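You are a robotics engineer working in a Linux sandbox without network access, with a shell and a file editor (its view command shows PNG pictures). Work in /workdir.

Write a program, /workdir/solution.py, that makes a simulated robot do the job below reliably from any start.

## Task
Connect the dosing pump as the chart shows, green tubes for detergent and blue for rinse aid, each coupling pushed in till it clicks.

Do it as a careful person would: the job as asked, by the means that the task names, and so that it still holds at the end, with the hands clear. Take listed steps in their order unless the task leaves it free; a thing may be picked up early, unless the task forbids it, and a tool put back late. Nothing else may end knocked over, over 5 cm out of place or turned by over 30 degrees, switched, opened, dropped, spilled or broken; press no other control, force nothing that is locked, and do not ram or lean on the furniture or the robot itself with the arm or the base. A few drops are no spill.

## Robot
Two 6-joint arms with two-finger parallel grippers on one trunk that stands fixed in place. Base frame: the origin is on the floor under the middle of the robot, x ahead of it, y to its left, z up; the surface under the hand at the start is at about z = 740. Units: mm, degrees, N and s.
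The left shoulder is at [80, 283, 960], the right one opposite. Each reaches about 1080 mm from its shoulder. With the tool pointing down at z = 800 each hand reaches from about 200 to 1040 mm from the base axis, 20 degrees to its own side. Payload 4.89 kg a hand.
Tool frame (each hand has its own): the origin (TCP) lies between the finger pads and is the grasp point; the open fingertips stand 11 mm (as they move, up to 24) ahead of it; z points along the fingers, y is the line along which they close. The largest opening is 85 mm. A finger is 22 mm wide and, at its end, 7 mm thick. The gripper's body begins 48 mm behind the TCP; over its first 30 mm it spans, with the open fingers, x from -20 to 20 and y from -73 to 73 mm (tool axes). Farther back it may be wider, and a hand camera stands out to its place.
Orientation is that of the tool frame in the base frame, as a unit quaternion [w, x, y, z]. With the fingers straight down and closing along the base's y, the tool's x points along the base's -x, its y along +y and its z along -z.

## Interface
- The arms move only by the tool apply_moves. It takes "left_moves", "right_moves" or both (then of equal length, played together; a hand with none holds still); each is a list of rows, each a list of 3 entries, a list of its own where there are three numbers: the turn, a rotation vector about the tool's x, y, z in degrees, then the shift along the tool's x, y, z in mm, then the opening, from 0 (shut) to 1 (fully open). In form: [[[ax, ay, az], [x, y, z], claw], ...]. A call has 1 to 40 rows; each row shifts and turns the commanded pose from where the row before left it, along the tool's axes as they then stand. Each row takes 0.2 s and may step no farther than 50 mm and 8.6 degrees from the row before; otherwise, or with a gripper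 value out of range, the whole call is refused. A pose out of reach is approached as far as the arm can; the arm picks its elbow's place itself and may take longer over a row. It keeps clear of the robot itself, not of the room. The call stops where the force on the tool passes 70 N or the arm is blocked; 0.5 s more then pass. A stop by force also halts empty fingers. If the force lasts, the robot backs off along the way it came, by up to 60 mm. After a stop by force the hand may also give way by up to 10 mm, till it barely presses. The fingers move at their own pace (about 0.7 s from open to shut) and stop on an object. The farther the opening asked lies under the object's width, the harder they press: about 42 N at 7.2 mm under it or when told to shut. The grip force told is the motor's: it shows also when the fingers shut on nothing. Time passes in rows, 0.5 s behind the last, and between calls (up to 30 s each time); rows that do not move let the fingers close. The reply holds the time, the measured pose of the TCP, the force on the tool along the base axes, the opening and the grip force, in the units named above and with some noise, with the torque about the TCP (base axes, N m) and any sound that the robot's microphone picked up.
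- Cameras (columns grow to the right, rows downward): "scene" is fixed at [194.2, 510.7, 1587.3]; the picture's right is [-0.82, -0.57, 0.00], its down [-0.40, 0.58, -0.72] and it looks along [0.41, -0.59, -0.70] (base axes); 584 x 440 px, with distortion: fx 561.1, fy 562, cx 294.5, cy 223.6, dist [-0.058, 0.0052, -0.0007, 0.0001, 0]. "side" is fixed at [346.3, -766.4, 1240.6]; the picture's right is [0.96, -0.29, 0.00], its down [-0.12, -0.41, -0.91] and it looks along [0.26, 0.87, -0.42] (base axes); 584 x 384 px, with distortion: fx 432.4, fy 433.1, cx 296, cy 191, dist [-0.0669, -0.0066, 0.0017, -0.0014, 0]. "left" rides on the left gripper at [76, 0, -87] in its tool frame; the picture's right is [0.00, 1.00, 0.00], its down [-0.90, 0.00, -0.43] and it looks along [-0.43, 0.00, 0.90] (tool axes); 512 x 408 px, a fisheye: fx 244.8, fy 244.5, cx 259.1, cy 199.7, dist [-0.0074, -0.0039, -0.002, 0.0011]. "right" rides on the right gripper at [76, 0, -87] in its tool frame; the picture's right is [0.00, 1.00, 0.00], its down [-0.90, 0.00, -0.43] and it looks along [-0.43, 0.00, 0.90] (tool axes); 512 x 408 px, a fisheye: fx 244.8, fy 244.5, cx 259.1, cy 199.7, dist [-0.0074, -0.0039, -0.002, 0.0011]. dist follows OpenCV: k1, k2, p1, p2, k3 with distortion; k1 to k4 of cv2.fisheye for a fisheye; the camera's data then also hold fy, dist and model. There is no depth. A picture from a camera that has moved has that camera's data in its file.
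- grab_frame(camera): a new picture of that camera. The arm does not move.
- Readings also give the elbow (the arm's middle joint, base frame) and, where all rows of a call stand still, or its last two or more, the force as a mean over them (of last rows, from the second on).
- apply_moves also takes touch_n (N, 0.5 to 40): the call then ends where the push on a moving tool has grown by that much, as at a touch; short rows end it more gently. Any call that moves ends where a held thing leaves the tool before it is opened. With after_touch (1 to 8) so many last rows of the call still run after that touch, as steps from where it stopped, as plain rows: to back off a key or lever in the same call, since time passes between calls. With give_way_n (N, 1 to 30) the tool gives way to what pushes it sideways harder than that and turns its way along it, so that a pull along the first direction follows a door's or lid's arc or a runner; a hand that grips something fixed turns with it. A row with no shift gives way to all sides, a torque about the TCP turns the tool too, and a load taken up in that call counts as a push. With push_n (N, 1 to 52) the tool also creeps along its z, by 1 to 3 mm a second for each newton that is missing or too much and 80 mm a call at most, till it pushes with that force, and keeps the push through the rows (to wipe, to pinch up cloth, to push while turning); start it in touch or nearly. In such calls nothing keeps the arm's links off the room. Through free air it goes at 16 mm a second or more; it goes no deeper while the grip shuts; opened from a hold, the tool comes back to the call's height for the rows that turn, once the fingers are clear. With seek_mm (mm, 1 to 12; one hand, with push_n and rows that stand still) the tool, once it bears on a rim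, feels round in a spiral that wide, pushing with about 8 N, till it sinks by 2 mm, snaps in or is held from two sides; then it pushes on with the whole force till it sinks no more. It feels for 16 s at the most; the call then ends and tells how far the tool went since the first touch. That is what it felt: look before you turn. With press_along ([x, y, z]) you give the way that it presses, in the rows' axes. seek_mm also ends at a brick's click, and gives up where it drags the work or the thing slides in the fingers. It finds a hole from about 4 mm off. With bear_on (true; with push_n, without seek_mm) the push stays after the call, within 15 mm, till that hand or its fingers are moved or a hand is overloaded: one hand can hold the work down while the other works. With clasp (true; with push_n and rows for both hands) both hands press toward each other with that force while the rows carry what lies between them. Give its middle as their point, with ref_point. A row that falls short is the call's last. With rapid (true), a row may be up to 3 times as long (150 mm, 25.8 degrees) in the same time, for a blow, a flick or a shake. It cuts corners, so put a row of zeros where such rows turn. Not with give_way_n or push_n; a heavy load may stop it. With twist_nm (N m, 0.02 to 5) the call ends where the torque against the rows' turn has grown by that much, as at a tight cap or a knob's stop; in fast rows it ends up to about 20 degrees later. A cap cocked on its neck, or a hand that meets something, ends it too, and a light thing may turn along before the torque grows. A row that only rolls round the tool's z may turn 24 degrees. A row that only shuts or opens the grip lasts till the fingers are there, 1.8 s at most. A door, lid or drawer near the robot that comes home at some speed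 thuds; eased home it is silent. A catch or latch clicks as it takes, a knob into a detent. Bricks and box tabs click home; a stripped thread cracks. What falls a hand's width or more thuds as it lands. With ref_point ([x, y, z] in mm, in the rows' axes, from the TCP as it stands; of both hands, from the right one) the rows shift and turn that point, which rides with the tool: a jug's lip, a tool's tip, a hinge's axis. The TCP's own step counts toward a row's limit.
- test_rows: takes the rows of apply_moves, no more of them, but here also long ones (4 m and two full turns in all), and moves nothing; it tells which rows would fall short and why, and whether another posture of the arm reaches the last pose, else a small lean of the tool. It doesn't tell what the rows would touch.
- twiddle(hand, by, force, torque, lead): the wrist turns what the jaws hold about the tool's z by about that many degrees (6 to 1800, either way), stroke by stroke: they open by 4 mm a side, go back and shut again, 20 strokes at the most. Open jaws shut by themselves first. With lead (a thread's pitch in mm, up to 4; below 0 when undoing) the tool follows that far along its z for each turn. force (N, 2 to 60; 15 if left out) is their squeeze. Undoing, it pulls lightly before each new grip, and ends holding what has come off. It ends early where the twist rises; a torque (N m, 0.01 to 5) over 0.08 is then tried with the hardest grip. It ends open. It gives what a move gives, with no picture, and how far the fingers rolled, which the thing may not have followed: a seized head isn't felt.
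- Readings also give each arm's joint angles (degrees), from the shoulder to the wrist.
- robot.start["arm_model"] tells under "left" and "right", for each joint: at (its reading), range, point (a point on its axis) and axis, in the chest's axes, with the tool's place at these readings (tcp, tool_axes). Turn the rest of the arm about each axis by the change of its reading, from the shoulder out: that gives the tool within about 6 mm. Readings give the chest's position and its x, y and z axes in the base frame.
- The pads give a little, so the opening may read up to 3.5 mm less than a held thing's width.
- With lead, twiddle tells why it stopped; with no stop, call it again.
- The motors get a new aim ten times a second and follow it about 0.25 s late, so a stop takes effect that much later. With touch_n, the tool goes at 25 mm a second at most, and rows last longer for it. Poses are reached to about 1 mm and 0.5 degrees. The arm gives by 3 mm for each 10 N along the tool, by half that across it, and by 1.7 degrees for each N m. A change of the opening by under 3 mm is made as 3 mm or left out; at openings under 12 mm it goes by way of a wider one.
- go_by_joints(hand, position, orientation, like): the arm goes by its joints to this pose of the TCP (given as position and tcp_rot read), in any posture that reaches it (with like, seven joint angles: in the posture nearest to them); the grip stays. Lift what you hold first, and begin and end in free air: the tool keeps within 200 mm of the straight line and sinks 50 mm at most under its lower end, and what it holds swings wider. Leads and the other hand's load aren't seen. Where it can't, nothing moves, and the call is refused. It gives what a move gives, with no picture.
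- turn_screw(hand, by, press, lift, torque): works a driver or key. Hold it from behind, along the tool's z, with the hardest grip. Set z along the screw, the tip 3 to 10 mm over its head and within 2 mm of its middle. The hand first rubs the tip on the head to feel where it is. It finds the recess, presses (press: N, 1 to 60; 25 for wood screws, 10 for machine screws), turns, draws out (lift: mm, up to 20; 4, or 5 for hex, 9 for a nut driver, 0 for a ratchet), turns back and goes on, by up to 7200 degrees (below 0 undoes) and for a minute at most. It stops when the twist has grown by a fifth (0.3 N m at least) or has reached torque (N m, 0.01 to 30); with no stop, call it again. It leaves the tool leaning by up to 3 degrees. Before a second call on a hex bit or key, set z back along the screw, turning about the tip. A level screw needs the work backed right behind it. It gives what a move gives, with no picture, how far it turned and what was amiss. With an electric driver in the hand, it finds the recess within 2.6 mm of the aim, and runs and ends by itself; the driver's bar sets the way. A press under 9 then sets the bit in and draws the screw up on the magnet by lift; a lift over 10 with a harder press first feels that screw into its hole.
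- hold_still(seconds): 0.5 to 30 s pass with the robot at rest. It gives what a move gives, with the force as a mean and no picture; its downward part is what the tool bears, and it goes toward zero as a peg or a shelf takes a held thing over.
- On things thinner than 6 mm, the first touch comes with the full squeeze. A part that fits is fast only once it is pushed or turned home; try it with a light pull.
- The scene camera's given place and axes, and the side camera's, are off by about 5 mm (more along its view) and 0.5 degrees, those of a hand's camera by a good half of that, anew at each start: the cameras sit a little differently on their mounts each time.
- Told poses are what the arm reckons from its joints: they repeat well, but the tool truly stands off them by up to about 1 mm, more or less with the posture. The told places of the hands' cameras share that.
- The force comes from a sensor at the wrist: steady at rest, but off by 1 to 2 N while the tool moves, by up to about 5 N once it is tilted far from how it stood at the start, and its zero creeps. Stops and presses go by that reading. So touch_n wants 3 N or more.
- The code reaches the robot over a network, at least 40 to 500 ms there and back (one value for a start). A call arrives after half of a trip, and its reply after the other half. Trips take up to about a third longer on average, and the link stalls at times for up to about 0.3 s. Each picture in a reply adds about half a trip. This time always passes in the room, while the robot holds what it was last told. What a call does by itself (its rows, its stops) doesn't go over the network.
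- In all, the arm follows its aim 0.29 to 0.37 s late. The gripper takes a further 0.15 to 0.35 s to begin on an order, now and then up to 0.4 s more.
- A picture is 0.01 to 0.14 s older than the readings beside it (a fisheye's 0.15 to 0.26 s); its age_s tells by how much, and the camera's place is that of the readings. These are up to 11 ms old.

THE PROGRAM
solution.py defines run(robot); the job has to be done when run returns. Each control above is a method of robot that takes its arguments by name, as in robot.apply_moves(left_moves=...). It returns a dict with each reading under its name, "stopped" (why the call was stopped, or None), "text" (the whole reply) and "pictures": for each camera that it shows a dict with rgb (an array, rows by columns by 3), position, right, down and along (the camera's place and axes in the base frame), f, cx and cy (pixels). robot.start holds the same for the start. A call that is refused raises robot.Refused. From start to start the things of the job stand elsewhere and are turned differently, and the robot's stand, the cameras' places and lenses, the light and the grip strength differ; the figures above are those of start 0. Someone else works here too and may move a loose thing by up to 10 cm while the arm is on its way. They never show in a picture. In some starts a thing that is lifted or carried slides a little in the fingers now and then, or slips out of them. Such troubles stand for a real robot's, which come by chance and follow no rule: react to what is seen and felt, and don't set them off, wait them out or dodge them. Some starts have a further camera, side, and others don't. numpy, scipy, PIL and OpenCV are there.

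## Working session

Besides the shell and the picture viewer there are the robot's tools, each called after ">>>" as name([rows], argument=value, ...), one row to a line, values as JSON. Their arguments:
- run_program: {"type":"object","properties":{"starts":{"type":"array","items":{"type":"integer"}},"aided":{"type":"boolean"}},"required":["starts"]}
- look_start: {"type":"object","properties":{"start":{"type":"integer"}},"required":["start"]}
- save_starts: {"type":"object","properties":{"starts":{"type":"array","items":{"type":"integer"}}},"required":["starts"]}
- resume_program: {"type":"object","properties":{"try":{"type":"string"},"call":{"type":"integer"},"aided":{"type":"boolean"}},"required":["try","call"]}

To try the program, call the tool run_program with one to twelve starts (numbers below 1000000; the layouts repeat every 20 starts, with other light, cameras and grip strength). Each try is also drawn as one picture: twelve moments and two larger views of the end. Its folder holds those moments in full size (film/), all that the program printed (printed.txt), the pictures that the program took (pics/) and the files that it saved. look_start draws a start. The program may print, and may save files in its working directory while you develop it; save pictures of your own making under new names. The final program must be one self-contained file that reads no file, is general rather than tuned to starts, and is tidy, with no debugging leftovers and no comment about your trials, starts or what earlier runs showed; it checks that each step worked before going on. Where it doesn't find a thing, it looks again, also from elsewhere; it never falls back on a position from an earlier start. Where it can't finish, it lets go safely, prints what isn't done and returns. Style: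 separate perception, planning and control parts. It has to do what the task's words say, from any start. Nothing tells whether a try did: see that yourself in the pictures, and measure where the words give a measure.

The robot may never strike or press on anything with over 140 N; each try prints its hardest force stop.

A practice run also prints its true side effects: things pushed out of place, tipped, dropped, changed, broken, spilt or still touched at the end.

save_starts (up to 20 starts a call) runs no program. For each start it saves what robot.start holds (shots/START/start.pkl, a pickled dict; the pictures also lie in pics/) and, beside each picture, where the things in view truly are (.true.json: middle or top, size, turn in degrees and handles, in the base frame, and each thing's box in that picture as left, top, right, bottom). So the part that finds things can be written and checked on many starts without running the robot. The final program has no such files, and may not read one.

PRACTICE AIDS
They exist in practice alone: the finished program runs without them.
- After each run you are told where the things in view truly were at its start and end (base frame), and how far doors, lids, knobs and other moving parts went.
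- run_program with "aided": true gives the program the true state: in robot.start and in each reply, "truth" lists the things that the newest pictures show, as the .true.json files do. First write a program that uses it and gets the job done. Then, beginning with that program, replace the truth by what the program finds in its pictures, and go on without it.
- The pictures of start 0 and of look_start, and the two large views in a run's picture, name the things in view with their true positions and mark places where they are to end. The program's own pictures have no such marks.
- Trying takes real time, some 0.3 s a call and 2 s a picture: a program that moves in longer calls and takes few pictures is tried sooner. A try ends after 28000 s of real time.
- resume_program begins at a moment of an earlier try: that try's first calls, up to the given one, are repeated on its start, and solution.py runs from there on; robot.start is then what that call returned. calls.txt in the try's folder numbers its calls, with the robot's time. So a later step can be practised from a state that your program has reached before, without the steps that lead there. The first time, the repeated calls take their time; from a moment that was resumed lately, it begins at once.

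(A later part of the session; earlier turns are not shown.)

>>> run_program(starts=[301,302,304,310,311,314,316,317,308,315])

```text
start 301: the program ran to its end; ended at 914 s after 382 calls; force stops 0; side effects: none; picture: runs/023_start301/film.png
truly, at the start (base frame, mm): green dosing tube middle [482.0, 98.0, 744.0]; green coupling middle [485.0, -32.0, 748.0], turned -153.0 degrees; green coupling middle [536.0, -21.0, 748.0], turned -100.0 degrees; green dosing tube middle [687.0, 57.0, 744.0]; green coupling middle [618.0, -50.0, 748.0], turned -171.0 degrees; green coupling middle [665.0, -72.0, 748.0], turned -136.0 degrees; blue dosing tube middle [503.0, -378.0, 744.0]; blue coupling middle [482.0, -250.0, 748.0], turned -163.0 degrees; blue coupling middle [534.0, -252.0, 748.0], turned -149.0 degrees; blue dosing tube middle [617.0, -295.0, 744.0]; blue coupling middle [570.0, -174.0, 748.0], turned -151.0 degrees; blue coupling middle [621.0, -166.0, 748.0], turned -137.0 degrees; rinse aid box middle [761.0, -387.0, 825.0], turned -102.0 degrees; detergent box middle [789.0, 236.0, 825.0], turned -95.0 degrees
truly, at the end (base frame, mm): green dosing tube middle [613.0, 129.0, 761.0]; green coupling middle [730.0, 14.0, 780.0], turned -34.0 degrees; green coupling middle [724.0, 242.0, 780.0], turned 9.0 degrees; green dosing tube middle [609.0, 42.0, 762.0]; green coupling middle [730.0, -38.0, 780.0], turned 38.0 degrees; green coupling middle [730.0, 130.0, 780.0], turned 7.0 degrees; blue dosing tube middle [606.0, -211.0, 762.0]; blue coupling middle [730.0, -154.0, 780.0], turned -160.0 degrees; blue coupling middle [730.0, -270.0, 780.0], turned 153.0 degrees; blue dosing tube middle [608.0, -226.0, 761.0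]; blue coupling middle [730.0, -102.0, 780.0], turned -160.0 degrees; blue coupling middle [698.0, -373.0, 780.0], turned -164.0 degrees; rinse aid box middle [761.0, -387.0, 825.0], turned -102.0 degrees; detergent box middle [789.0, 236.0, 825.0], turned -95.0 degrees; steel baffle middle [715.0, -634.0, 749.0], turned -90.0 degrees; steel baffle middle [715.0, -696.0, 749.0], turned -90.0 degrees
blue: a coupling clicked into box
blue: a coupling clicked into IN
blue: a coupling clicked into OUT
blue: a coupling clicked into injector
green: a coupling clicked into box
green: a coupling clicked into IN
green: a coupling clicked into OUT
green: a coupling clicked into injector
green: the coupling in injector was pressed home again
All four tubes are connected.

start 302: the program ran to its end; ended at 866 s after 377 calls; force stops 0; side effects: none; picture: runs/023_start302/film.png
truly, at the start (base frame, mm): green dosing tube middle [469.0, 120.0, 744.0]; green coupling middle [489.0, -8.0, 748.0], turned -146.0 degrees; green coupling middle [537.0, 10.0, 748.0], turned -109.0 degrees; green dosing tube middle [627.0, 220.0, 744.0]; green coupling middle [595.0, 94.0, 748.0], turned -169.0 degrees; green coupling middle [647.0, 92.0, 748.0], turned -131.0 degrees; blue dosing tube middle [473.0, -212.0, 744.0]; blue coupling middle [437.0, -87.0, 748.0], turned -156.0 degrees; blue coupling middle [489.0, -83.0, 748.0], turned -142.0 degrees; blue dosing tube middle [627.0, -330.0, 744.0]; blue coupling middle [580.0, -216.0, 748.0], turned -123.0 degrees; blue coupling middle [629.0, -198.0, 748.0], turned -137.0 degrees; detergent box middle [724.0, 310.0, 825.0], turned -62.0 degrees; rinse aid box middle [716.0, -349.0, 825.0], turned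 -67.0 degrees; steel baffle middle [665.0, -584.0, 749.0], turned -90.0 degrees
truly, at the end (base frame, mm): green dosing tube middle [559.0, 96.0, 763.0]; green coupling middle [680.0, 12.0, 780.0], turned 39.0 degrees; green coupling middle [680.0, 180.0, 780.0], turned -27.0 degrees; green dosing tube middle [560.0, 156.0, 761.0]; green coupling middle [680.0, 64.0, 780.0], turned 5.0 degrees; green coupling middle [668.0, 281.0, 780.0], turned 20.0 degrees; blue dosing tube middle [587.0, -221.0, 763.0]; blue coupling middle [680.0, -53.0, 780.0], turned 167.0 degrees; blue coupling middle [662.0, -372.0, 780.0], turned -110.0 degrees; blue dosing tube middle [558.0, -150.0, 763.0]; blue coupling middle [680.0, -104.0, 780.0], turned 91.0 degrees; blue coupling middle [680.0, -220.0, 780.0], turned -112.0 degrees; rinse aid box middle [721.0, -346.0, 825.0], turned -66.0 degrees; detergent box middle [726.0, 311.0, 825.0], turned -63.0 degrees; steel baffle middle [665.0, -584.0, 749.0], turned -90.0 degrees; steel baffle middle [665.0, -646.0, 749.0], turned -90.0 degrees
blue: a coupling clicked into box
blue: a coupling clicked into IN
blue: a coupling clicked into OUT
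blue: a coupling clicked into injector
blue: the coupling in box was pressed home again
green: a coupling clicked into box
green: a coupling clicked into IN
green: a coupling clicked into injector
green: a coupling clicked into OUT
All four tubes are connected.

start 304: the program ran to its end; ended at 847 s after 371 calls; force stops 0; side effects: none; picture: runs/023_start304/film.png
truly, at the start (base frame, mm): green dosing tube middle [434.0, 186.0, 744.0]; green coupling middle [462.0, 76.0, 748.0], turned -163.0 degrees; green coupling middle [513.0, 79.0, 748.0], turned -52.0 degrees; green dosing tube middle [478.0, 330.0, 744.0]; green coupling middle [451.0, 203.0, 748.0], turned -116.0 degrees; green coupling middle [503.0, 203.0, 748.0], turned -117.0 degrees; blue dosing tube middle [396.0, -273.0, 744.0]; blue coupling middle [377.0, -145.0, 748.0], turned -164.0 degrees; blue coupling middle [429.0, -148.0, 748.0], turned -174.0 degrees; blue dosing tube middle [452.0, -148.0, 744.0]; blue coupling middle [415.0, -20.0, 748.0], turned -109.0 degrees; blue coupling middle [465.0, -32.0, 748.0], turned -165.0 degrees; detergent box middle [639.0, 383.0, 825.0], turned -87.0 degrees; rinse aid box middle [617.0, -280.0, 825.0], turned -101.0 degrees; tube chart middle [852.0, 61.0, 873.0], turned -90.0 degrees
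truly, at the end (base frame, mm): green dosing tube middle [478.0, 235.0, 762.0]; green coupling middle [580.0, 114.0, 780.0], turned 40.0 degrees; green coupling middle [579.0, 380.0, 780.0], turned -10.0 degrees; green dosing tube middle [459.0, 145.0, 762.0]; green coupling middle [580.0, 62.0, 780.0], turned -48.0 degrees; green coupling middle [580.0, 230.0, 780.0], turned 27.0 degrees; blue dosing tube middle [456.0, -114.0, 762.0]; blue coupling middle [580.0, -54.0, 780.0], turned 135.0 degrees; blue coupling middle [580.0, -170.0, 780.0], turned 180.0 degrees; blue dosing tube middle [464.0, -135.0, 762.0]; blue coupling middle [580.0, -2.0, 780.0], turned -78.0 degrees; blue coupling middle [554.0, -267.0, 780.0], turned 68.0 degrees; rinse aid box middle [618.0, -280.0, 825.0], turned -101.0 degrees; detergent box middle [644.0, 382.0, 825.0], turned -88.0 degrees; steel baffle middle [565.0, -534.0, 749.0], turned -90.0 degrees; steel baffle middle [565.0, -596.0, 749.0], turned -90.0 degrees
blue: a coupling clicked into box
blue: a coupling clicked into IN
blue: the right arm was stopped: stopped in row 3 (right hand): the force on the tool changed by as much as was asked; the commanded pose now lies on the row's line, as far along as the tool got
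blue: a coupling clicked into injector
blue: a coupling clicked into OUT
green: a coupling clicked into box
green: a coupling clicked into IN
green: a coupling clicked into injector
green: a coupling clicked into OUT
All four tubes are connected.

start 310: the program ran to its end; ended at 1084 s after 435 calls; force stops 0; side effects: none; picture: runs/023_start310/film.png
truly, at the start (base frame, mm): green dosing tube middle [694.0, 117.0, 744.0]; green coupling middle [643.0, -3.0, 748.0], turned -178.0 degrees; green coupling middle [694.0, -13.0, 748.0], turned -140.0 degrees; green dosing tube middle [500.0, 109.0, 744.0]; green coupling middle [548.0, -11.0, 748.0], turned -129.0 degrees; green coupling middle [591.0, 17.0, 748.0], turned -83.0 degrees; blue dosing tube middle [553.0, -219.0, 744.0]; blue coupling middle [606.0, -101.0, 748.0], turned 164.0 degrees; blue coupling middle [648.0, -131.0, 748.0], turned 178.0 degrees; blue dosing tube middle [565.0, -360.0, 744.0]; blue coupling middle [609.0, -238.0, 748.0], turned 168.0 degrees; blue coupling middle [653.0, -265.0, 748.0], turned -178.0 degrees; rinse aid box middle [768.0, -378.0, 825.0], turned -91.0 degrees; detergent box middle [734.0, 273.0, 825.0], turned -90.0 degrees; steel baffle middle [715.0, -634.0, 749.0], turned -90.0 degrees; steel baffle middle [715.0, -696.0, 749.0], turned -90.0 degrees
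truly, at the end (base frame, mm): green dosing tube middle [609.0, 45.0, 763.0]; green coupling middle [730.0, -38.0, 780.0], turned -9.0 degrees; green coupling middle [730.0, 130.0, 780.0], turned -180.0 degrees; green dosing tube middle [594.0, 133.0, 762.0]; green coupling middle [730.0, 15.0, 780.0], turned 44.0 degrees; green coupling middle [672.0, 272.0, 780.0], turned -11.0 degrees; blue dosing tube middle [608.0, -225.0, 764.0]; blue coupling middle [730.0, -154.0, 780.0], turned 161.0 degrees; blue coupling middle [730.0, -270.0, 780.0], turned -140.0 degrees; blue dosing tube middle [613.0, -235.0, 761.0]; blue coupling middle [730.0, -102.0, 780.0], turned 145.0 degrees; blue coupling middle [705.0, -377.0, 780.0], turned -138.0 degrees; detergent box middle [737.0, 272.0, 825.0], turned -91.0 degrees; rinse aid box middle [769.0, -378.0, 825.0], turned -90.0 degrees; steel baffle middle [715.0, -634.0, 749.0], turned -90.0 degrees; steel baffle middle [715.0, -696.0, 749.0], turned -90.0 degrees
blue: a coupling clicked into box
blue: a coupling clicked into IN
blue: the right arm was stopped: stopped in row 6 (right hand): the force on the tool changed by as much as was asked; the commanded pose now lies on the row's line, as far along as the tool got
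blue: the right arm was stopped: stopped in row 6 (right hand): the force on the tool changed by as much as was asked; the commanded pose now lies on the row's line, as far along as the tool got
blue: a coupling clicked into OUT
blue: a coupling clicked into injector
green: a coupling clicked into box
green: a coupling clicked into IN
green: a coupling clicked into OUT
green: a coupling clicked into injector
All four tubes are connected.

start 311: the program ran to its end; ended at 1150 s after 464 calls; force stops 0; side effects: none; picture: runs/023_start311/film.png
truly, at the start (base frame, mm): green dosing tube middle [464.0, 284.0, 744.0]; green coupling middle [416.0, 164.0, 748.0], turned -177.0 degrees; green coupling middle [467.0, 155.0, 748.0], turned -139.0 degrees; green dosing tube middle [553.0, 375.0, 744.0]; green coupling middle [530.0, 250.0, 748.0], turned -147.0 degrees; green coupling middle [582.0, 247.0, 748.0], turned -56.0 degrees; blue dosing tube middle [389.0, -185.0, 744.0]; blue coupling middle [386.0, -55.0, 748.0], turned -173.0 degrees; blue coupling middle [437.0, -64.0, 748.0], turned -156.0 degrees; blue dosing tube middle [591.0, -81.0, 744.0]; blue coupling middle [521.0, 21.0, 748.0], turned -109.0 degrees; blue coupling middle [565.0, 49.0, 748.0], turned -106.0 degrees; rinse aid box middle [657.0, -261.0, 825.0], turned -84.0 degrees; detergent box middle [640.0, 395.0, 825.0], turned -99.0 degrees; tube chart middle [908.0, 65.0, 873.0], turned -98.0 degrees
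truly, at the end (base frame, mm): green dosing tube middle [497.0, 279.0, 761.0]; green coupling middle [630.0, 164.0, 780.0], turned 43.0 degrees; green coupling middle [582.0, 404.0, 780.0], turned 16.0 degrees; green dosing tube middle [509.0, 191.0, 763.0]; green coupling middle [630.0, 112.0, 780.0], turned -13.0 degrees; green coupling middle [630.0, 280.0, 780.0], turned -38.0 degrees; blue dosing tube middle [524.0, -108.0, 762.0]; blue coupling middle [630.0, 48.0, 780.0], turned -104.0 degrees; blue coupling middle [601.0, -265.0, 780.0], turned -86.0 degrees; blue dosing tube middle [507.0, -48.0, 762.0]; blue coupling middle [630.0, -4.0, 780.0], turned -152.0 degrees; blue coupling middle [630.0, -120.0, 780.0], turned -136.0 degrees; detergent box middle [646.0, 393.0, 825.0], turned -101.0 degrees; rinse aid box middle [666.0, -258.0, 825.0], turned -82.0 degrees; steel baffle middle [615.0, -484.0, 749.0], turned -90.0 degrees; steel baffle middle [615.0, -546.0, 749.0], turned -90.0 degrees
blue: a coupling clicked into box
blue: a coupling clicked into IN
blue: the right arm was stopped: stopped in row 4 (right hand): the force on the tool changed by as much as was asked; the commanded pose now lies on the row's line, as far along as the tool got
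blue: a coupling clicked into OUT
blue: a coupling clicked into injector
blue: the coupling in box was pressed home again
green: a coupling clicked into box
green: a coupling clicked into IN
green: a coupling clicked into injector
green: a coupling clicked into OUT
blue: the coupling in IN was pressed home again
All four tubes are connected.

start 314: the program ran to its end; ended at 1074 s after 448 calls; force stops 0; side effects: none; picture: runs/023_start314/film.png
truly, at the start (base frame, mm): green dosing tube middle [515.0, 150.0, 744.0]; green coupling middle [530.0, 21.0, 748.0], turned -146.0 degrees; green coupling middle [579.0, 38.0, 748.0], turned -126.0 degrees; green dosing tube middle [678.0, 182.0, 771.0]; green coupling middle [585.0, 110.0, 749.0], turned -98.0 degrees; green coupling middle [605.0, 104.0, 748.0], turned -121.0 degrees; blue dosing tube middle [485.0, -202.0, 744.0]; blue coupling middle [449.0, -77.0, 748.0], turned -156.0 degrees; blue coupling middle [501.0, -73.0, 748.0], turned -142.0 degrees; blue dosing tube middle [576.0, -339.0, 744.0]; blue coupling middle [537.0, -216.0, 748.0], turned -155.0 degrees; blue coupling middle [589.0, -210.0, 748.0], turned -140.0 degrees; rinse aid box middle [678.0, -339.0, 825.0], turned -71.0 degrees; detergent box middle [692.0, 291.0, 825.0], turned -90.0 degrees; steel baffle middle [615.0, -584.0, 749.0], turned -90.0 degrees
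truly, at the end (base frame, mm): green dosing tube middle [515.0, 177.0, 761.0]; green coupling middle [630.0, 64.0, 780.0], turned -42.0 degrees; green coupling middle [629.0, 291.0, 780.0], turned -1.0 degrees; green dosing tube middle [517.0, 126.0, 788.0]; green coupling middle [630.0, 12.0, 780.0], turned -74.0 degrees; green coupling middle [630.0, 180.0, 780.0], turned 166.0 degrees; blue dosing tube middle [530.0, -207.0, 761.0]; blue coupling middle [629.0, -53.0, 780.0], turned -105.0 degrees; blue coupling middle [622.0, -348.0, 780.0], turned 141.0 degrees; blue dosing tube middle [506.0, -162.0, 761.0]; blue coupling middle [630.0, -104.0, 780.0], turned -173.0 degrees; blue coupling middle [630.0, -220.0, 780.0], turned -156.0 degrees; rinse aid box middle [684.0, -332.0, 825.0], turned -75.0 degrees; detergent box middle [693.0, 290.0, 825.0], turned -91.0 degrees; steel baffle middle [615.0, -584.0, 749.0], turned -90.0 degrees; steel baffle middle [615.0, -646.0, 749.0], turned -90.0 degrees
blue: a coupling clicked into box
blue: a coupling clicked into IN
blue: the right arm was stopped: stopped in row 4 (right hand): the force on the tool changed by as much as was asked; the commanded pose now lies on the row's line, as far along as the tool got
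blue: a coupling clicked into OUT
blue: a coupling clicked into injector
blue: the coupling in box was pressed home again
green: a coupling clicked into IN
green: a coupling clicked into box
green: a coupling clicked into OUT
green: a coupling clicked into injector
All four tubes are connected.

start 316: the program ran to its end; ended at 1013 s after 412 calls; force stops 0; side effects: none; picture: runs/023_start316/film.png
truly, at the start (base frame, mm): green dosing tube middle [446.0, 145.0, 744.0]; green coupling middle [426.0, 17.0, 748.0], turned -164.0 degrees; green coupling middle [478.0, 19.0, 748.0], turned -12.0 degrees; green dosing tube middle [510.0, 67.0, 744.0]; green coupling middle [512.0, -67.0, 748.0], turned -134.0 degrees; green coupling middle [559.0, -46.0, 748.0], turned -70.0 degrees; blue dosing tube middle [455.0, -287.0, 744.0]; blue coupling middle [402.0, -169.0, 748.0], turned -148.0 degrees; blue coupling middle [453.0, -158.0, 748.0], turned -130.0 degrees; blue dosing tube middle [568.0, -387.0, 744.0]; blue coupling middle [520.0, -270.0, 748.0], turned -129.0 degrees; blue coupling middle [570.0, -255.0, 748.0], turned -115.0 degrees; rinse aid box middle [669.0, -394.0, 825.0], turned -96.0 degrees; detergent box middle [678.0, 256.0, 825.0], turned -104.0 degrees; tube chart middle [872.0, -74.0, 873.0], turned -88.0 degrees
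truly, at the end (base frame, mm): green dosing tube middle [509.0, 45.0, 760.0]; green coupling middle [630.0, -38.0, 780.0], turned 36.0 degrees; green coupling middle [630.0, 130.0, 780.0], turned -30.0 degrees; green dosing tube middle [517.0, 153.0, 764.0]; green coupling middle [630.0, 15.0, 780.0], turned -135.0 degrees; green coupling middle [615.0, 271.0, 780.0], turned 31.0 degrees; blue dosing tube middle [515.0, -238.0, 761.0]; blue coupling middle [630.0, -102.0, 780.0], turned -174.0 degrees; blue coupling middle [605.0, -388.0, 780.0], turned -6.0 degrees; blue dosing tube middle [507.0, -202.0, 761.0]; blue coupling middle [630.0, -154.0, 780.0], turned -160.0 degrees; blue coupling middle [630.0, -270.0, 780.0], turned -163.0 degrees; rinse aid box middle [670.0, -395.0, 825.0], turned -95.0 degrees; detergent box middle [678.0, 255.0, 825.0], turned -104.0 degrees; steel baffle middle [615.0, -634.0, 749.0], turned -90.0 degrees; steel baffle middle [615.0, -696.0, 749.0], turned -90.0 degrees
blue: a coupling clicked into box
blue: a coupling clicked into IN
blue: a coupling clicked into OUT
blue: a coupling clicked into injector
green: a coupling clicked into box
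green: a coupling clicked into IN
green: a coupling clicked into OUT
green: a coupling clicked into injector
All four tubes are connected.

start 317: the program ran to its end; ended at 834 s after 367 calls; force stops 0; side effects: none; picture: runs/023_start317/film.png
truly, at the start (base frame, mm): green dosing tube middle [611.0, 343.0, 744.0]; green coupling middle [550.0, 227.0, 748.0], turned -180.0 degrees; green coupling middle [601.0, 214.0, 748.0], turned -160.0 degrees; green dosing tube middle [679.0, 422.0, 764.0]; green coupling middle [684.0, 294.0, 750.0], turned -176.0 degrees; green coupling middle [756.0, 318.0, 748.0], turned -149.0 degrees; blue dosing tube middle [700.0, -53.0, 747.0]; blue coupling middle [655.0, 52.0, 748.0], turned 22.0 degrees; blue coupling middle [699.0, 79.0, 748.0], turned -120.0 degrees; blue dosing tube middle [703.0, -243.0, 744.0]; blue coupling middle [684.0, -116.0, 748.0], turned -104.0 degrees; blue coupling middle [736.0, -117.0, 748.0], turned -44.0 degrees; rinse aid box middle [801.0, -267.0, 825.0], turned -106.0 degrees; detergent box middle [786.0, 413.0, 825.0], turned -83.0 degrees
truly, at the end (base frame, mm): green dosing tube middle [648.0, 274.0, 761.0]; green coupling middle [780.0, 164.0, 780.0], turned -22.0 degrees; green coupling middle [738.0, 407.0, 780.0], turned -39.0 degrees; green dosing tube middle [659.0, 195.0, 762.0]; green coupling middle [780.0, 112.0, 780.0], turned 6.0 degrees; green coupling middle [780.0, 280.0, 780.0], turned -97.0 degrees; blue dosing tube middle [663.0, -81.0, 761.0]; blue coupling middle [780.0, 48.0, 780.0], turned 110.0 degrees; blue coupling middle [739.0, -249.0, 780.0], turned 11.0 degrees; blue dosing tube middle [656.0, -59.0, 761.0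]; blue coupling middle [780.0, -4.0, 780.0], turned 168.0 degrees; blue coupling middle [780.0, -120.0, 780.0], turned 176.0 degrees; rinse aid box middle [801.0, -267.0, 825.0], turned -106.0 degrees; detergent box middle [803.0, 410.0, 825.0], turned -87.0 degrees; steel baffle middle [765.0, -484.0, 749.0], turned -90.0 degrees; steel baffle middle [765.0, -546.0, 749.0], turned -90.0 degrees
blue: a coupling clicked into box
blue: a coupling clicked into IN
blue: a coupling clicked into OUT
blue: a coupling clicked into injector
green: a coupling clicked into box
green: a coupling clicked into IN
green: a coupling clicked into OUT
green: a coupling clicked into injector
green: the coupling in box was pressed home again
All four tubes are connected.

start 308: the program ran to its end; ended at 1266 s after 537 calls; force stops 0; side effects: none; picture: runs/023_start308/film.png
truly, at the start (base frame, mm): green dosing tube middle [340.0, 406.0, 744.0]; green coupling middle [351.0, 276.0, 748.0], turned -150.0 degrees; green coupling middle [401.0, 291.0, 748.0], turned 6.0 degrees; green dosing tube middle [434.0, 249.0, 744.0]; green coupling middle [441.0, 116.0, 748.0], turned -129.0 degrees; green coupling middle [486.0, 142.0, 748.0], turned -32.0 degrees; blue dosing tube middle [416.0, -106.0, 744.0]; blue coupling middle [404.0, 23.0, 748.0], turned -167.0 degrees; blue coupling middle [456.0, 17.0, 748.0], turned -153.0 degrees; blue dosing tube middle [518.0, -178.0, 744.0]; blue coupling middle [501.0, -50.0, 748.0], turned -164.0 degrees; blue coupling middle [553.0, -53.0, 748.0], turned -150.0 degrees; detergent box middle [624.0, 410.0, 825.0], turned -90.0 degrees; rinse aid box middle [607.0, -254.0, 825.0], turned -104.0 degrees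; tube chart middle [846.0, 32.0, 873.0], turned -96.0 degrees
truly, at the end (base frame, mm): green dosing tube middle [459.0, 201.0, 762.0]; green coupling middle [580.0, 112.0, 780.0], turned -50.0 degrees; green coupling middle [580.0, 280.0, 780.0], turned -72.0 degrees; green dosing tube middle [467.0, 292.0, 760.0]; green coupling middle [580.0, 164.0, 780.0], turned -43.0 degrees; green coupling middle [567.0, 409.0, 780.0], turned -97.0 degrees; blue dosing tube middle [462.0, -85.0, 761.0]; blue coupling middle [580.0, 48.0, 780.0], turned 119.0 degrees; blue coupling middle [547.0, -240.0, 780.0], turned 150.0 degrees; blue dosing tube middle [456.0, -61.0, 761.0]; blue coupling middle [580.0, -4.0, 780.0], turned -164.0 degrees; blue coupling middle [580.0, -120.0, 780.0], turned -157.0 degrees; rinse aid box middle [610.0, -255.0, 825.0], turned -103.0 degrees; detergent box middle [632.0, 408.0, 825.0], turned -91.0 degrees; steel baffle middle [565.0, -484.0, 749.0], turned -90.0 degrees; steel baffle middle [565.0, -546.0, 749.0], turned -90.0 degrees
blue: a coupling clicked into box
blue: a coupling clicked into IN
blue: a coupling clicked into OUT
blue: a coupling clicked into injector
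green: a coupling clicked into box
green: a coupling clicked into IN
green: the left arm was stopped: stopped in row 4 (left hand): the force on the tool changed by as much as was asked; the commanded pose now lies on the row's line, as far along as the tool got
green: a coupling clicked into OUT
green: a coupling clicked into injector
green: the coupling in OUT was pressed home again
green: the coupling in IN was pressed home again
green: the coupling in box was pressed home again
All four tubes are connected.

start 315: the program ran to its end; ended at 915 s after 406 calls; force stops 0; side effects: none; picture: runs/023_start315/film.png
truly, at the start (base frame, mm): green dosing tube middle [594.0, 316.0, 744.0]; green coupling middle [607.0, 190.0, 748.0], turned -127.0 degrees; green coupling middle [646.0, 196.0, 748.0], turned -119.0 degrees; green dosing tube middle [591.0, 221.0, 746.0]; green coupling middle [560.0, 94.0, 748.0], turned -178.0 degrees; green coupling middle [630.0, 94.0, 748.0], turned -173.0 degrees; blue dosing tube middle [624.0, -172.0, 745.0]; blue coupling middle [600.0, -69.0, 748.0], turned 103.0 degrees; blue coupling middle [644.0, -41.0, 748.0], turned -168.0 degrees; blue dosing tube middle [663.0, -263.0, 744.0]; blue coupling middle [619.0, -150.0, 748.0], turned -55.0 degrees; blue coupling middle [667.0, -130.0, 748.0], turned -29.0 degrees; detergent box middle [734.0, 284.0, 825.0], turned -89.0 degrees; rinse aid box middle [748.0, -356.0, 825.0], turned -100.0 degrees; steel baffle middle [715.0, -584.0, 749.0], turned -90.0 degrees
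truly, at the end (base frame, mm): green dosing tube middle [609.0, 95.0, 761.0]; green coupling middle [730.0, 12.0, 780.0], turned 39.0 degrees; green coupling middle [730.0, 180.0, 780.0], turned 70.0 degrees; green dosing tube middle [593.0, 174.0, 761.0]; green coupling middle [730.0, 65.0, 780.0], turned 1.0 degrees; green coupling middle [675.0, 303.0, 780.0], turned -73.0 degrees; blue dosing tube middle [620.0, -170.0, 760.0]; blue coupling middle [730.0, -52.0, 780.0], turned 143.0 degrees; blue coupling middle [688.0, -345.0, 780.0], turned 150.0 degrees; blue dosing tube middle [609.0, -144.0, 761.0]; blue coupling middle [730.0, -104.0, 780.0], turned -151.0 degrees; blue coupling middle [730.0, -220.0, 780.0], turned -149.0 degrees; detergent box middle [740.0, 298.0, 825.0], turned -95.0 degrees; rinse aid box middle [752.0, -355.0, 825.0], turned -99.0 degrees; steel baffle middle [715.0, -584.0, 749.0], turned -90.0 degrees; steel baffle middle [715.0, -646.0, 749.0], turned -90.0 degrees
blue: a coupling clicked into box
blue: a coupling clicked into IN
blue: a coupling clicked into OUT
blue: a coupling clicked into injector
green: a coupling clicked into box
green: a coupling clicked into IN
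green: a coupling clicked into OUT
green: the left arm was stopped: stopped in row 1 (left hand): the force on the tool changed by as much as was asked; the commanded pose now lies on the row's line, as far along as the tool got
green: a coupling clicked into injector
All four tubes are connected.
```

View /workdir/runs/023_start314/film.png

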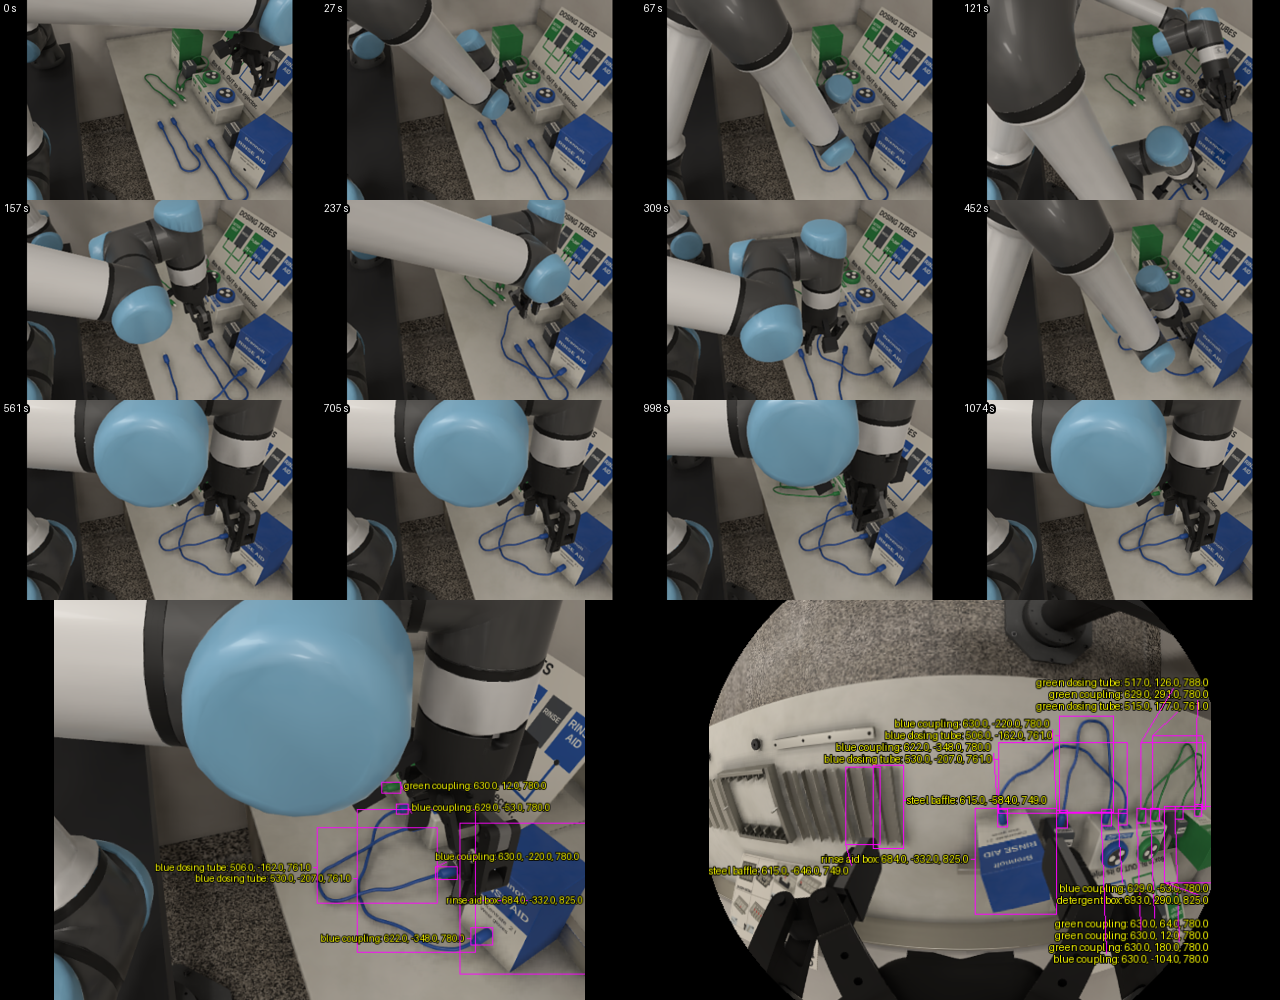

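View /workdir/runs/023_start308/film.png

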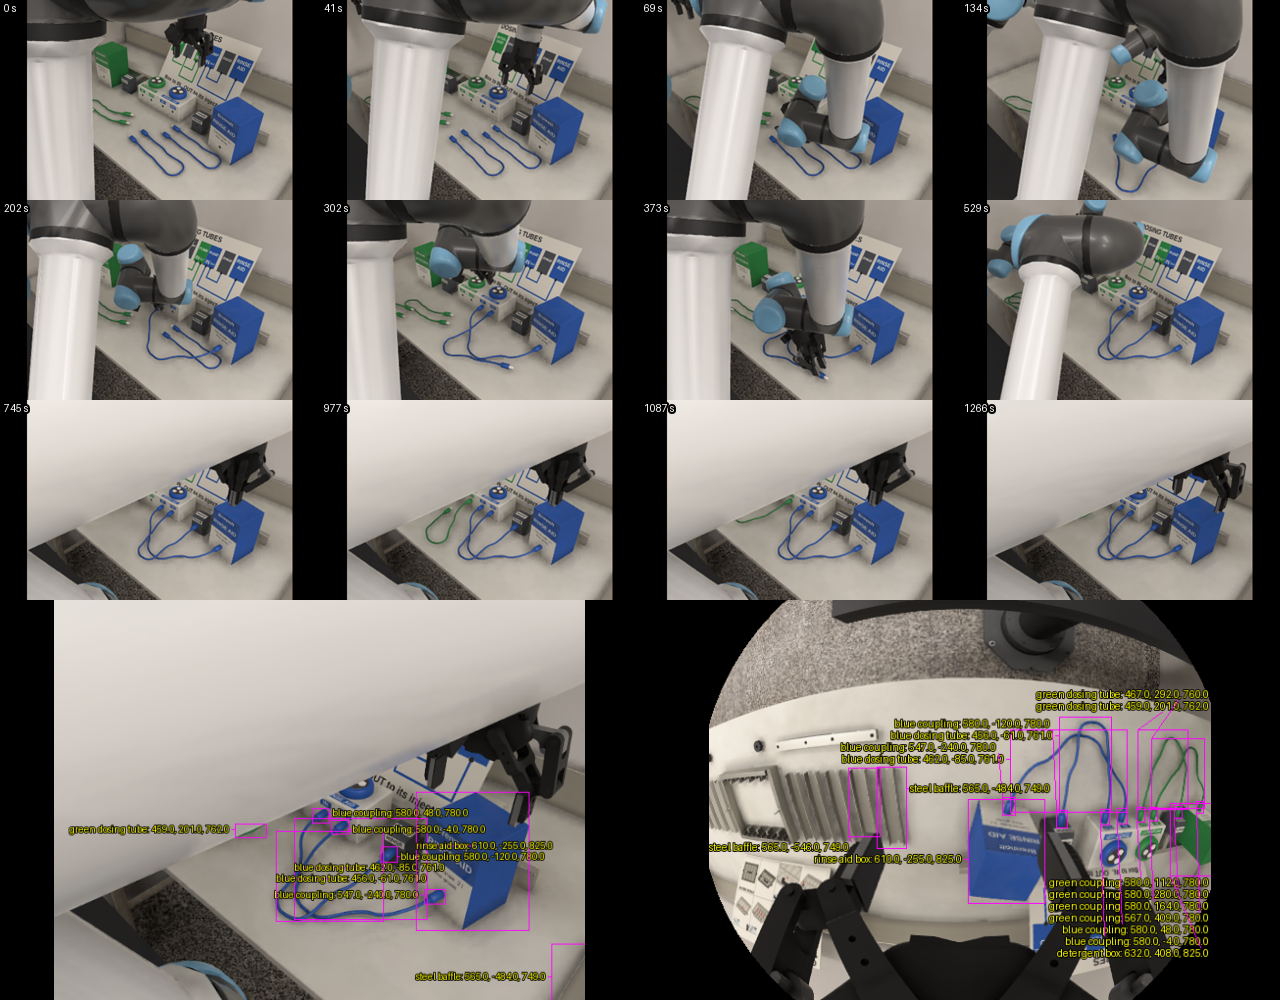

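```bash
cd /workdir && for d in runs/022_* runs/023_*; do cmp -s $d/solution.py solution.py || echo "differs: $d"; done
echo "tries with touch stops: $(grep -l 'was stopped' runs/02[23]_*/printed.txt | wc -l)"
echo "tries with re-press:    $(grep -l 'pressed home again' runs/02[23]_*/printed.txt | wc -l)"
echo "tries with under fingers: $(grep -l 'under the fingers' runs/02[23]_*/printed.txt | wc -l)"
cat runs/02[23]_*/printed.txt | grep -v 'clicked into\|was stopped\|pressed home again' | sort | uniq -c
echo ---; grep -n -i 'open(\|pickle\|truth\|imwrite\|np.save\|debug\|TODO\|start [0-9]\|trial' solution.py; sed -n 1,40p solution.py
```

```text
tries with touch stops: 13
tries with re-press:    10
tries with under fingers: 2
     22 All four tubes are connected.
      1 blue: something lies under the fingers
      3 green: something lies under the fingers
---
"""Connects the dosing pump: each box to its pump's IN, each OUT to its injector.

Parts: geometry, perception (hand cameras only), planning, control, and the job.
Units are mm, degrees and N, in the base frame unless a name says otherwise.
"""
import contextlib
import functools
import itertools
import math
from dataclasses import dataclass, replace

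import cv2
import numpy as np
from scipy import ndimage
from scipy.spatial import cKDTree
from scipy.spatial.transform import Rotation

TABLE_Z = 740.0
FORWARD, LEFT, UP = np.eye(3)


# ----------------------------------------------------------------------------
# Geometry
# ----------------------------------------------------------------------------

def unit(v):
    v = np.asarray(v, float)
    return v / (np.linalg.norm(v, axis=-1, keepdims=True) + 1e-12)


def wrap(degrees):
    return (degrees + 180.0) % 360.0 - 180.0


def level(heading):
    """The level unit vector with this heading."""
    return np.array([math.cos(math.radians(heading)), math.sin(math.radians(heading)), 0.0])


def heading_of(v):
```

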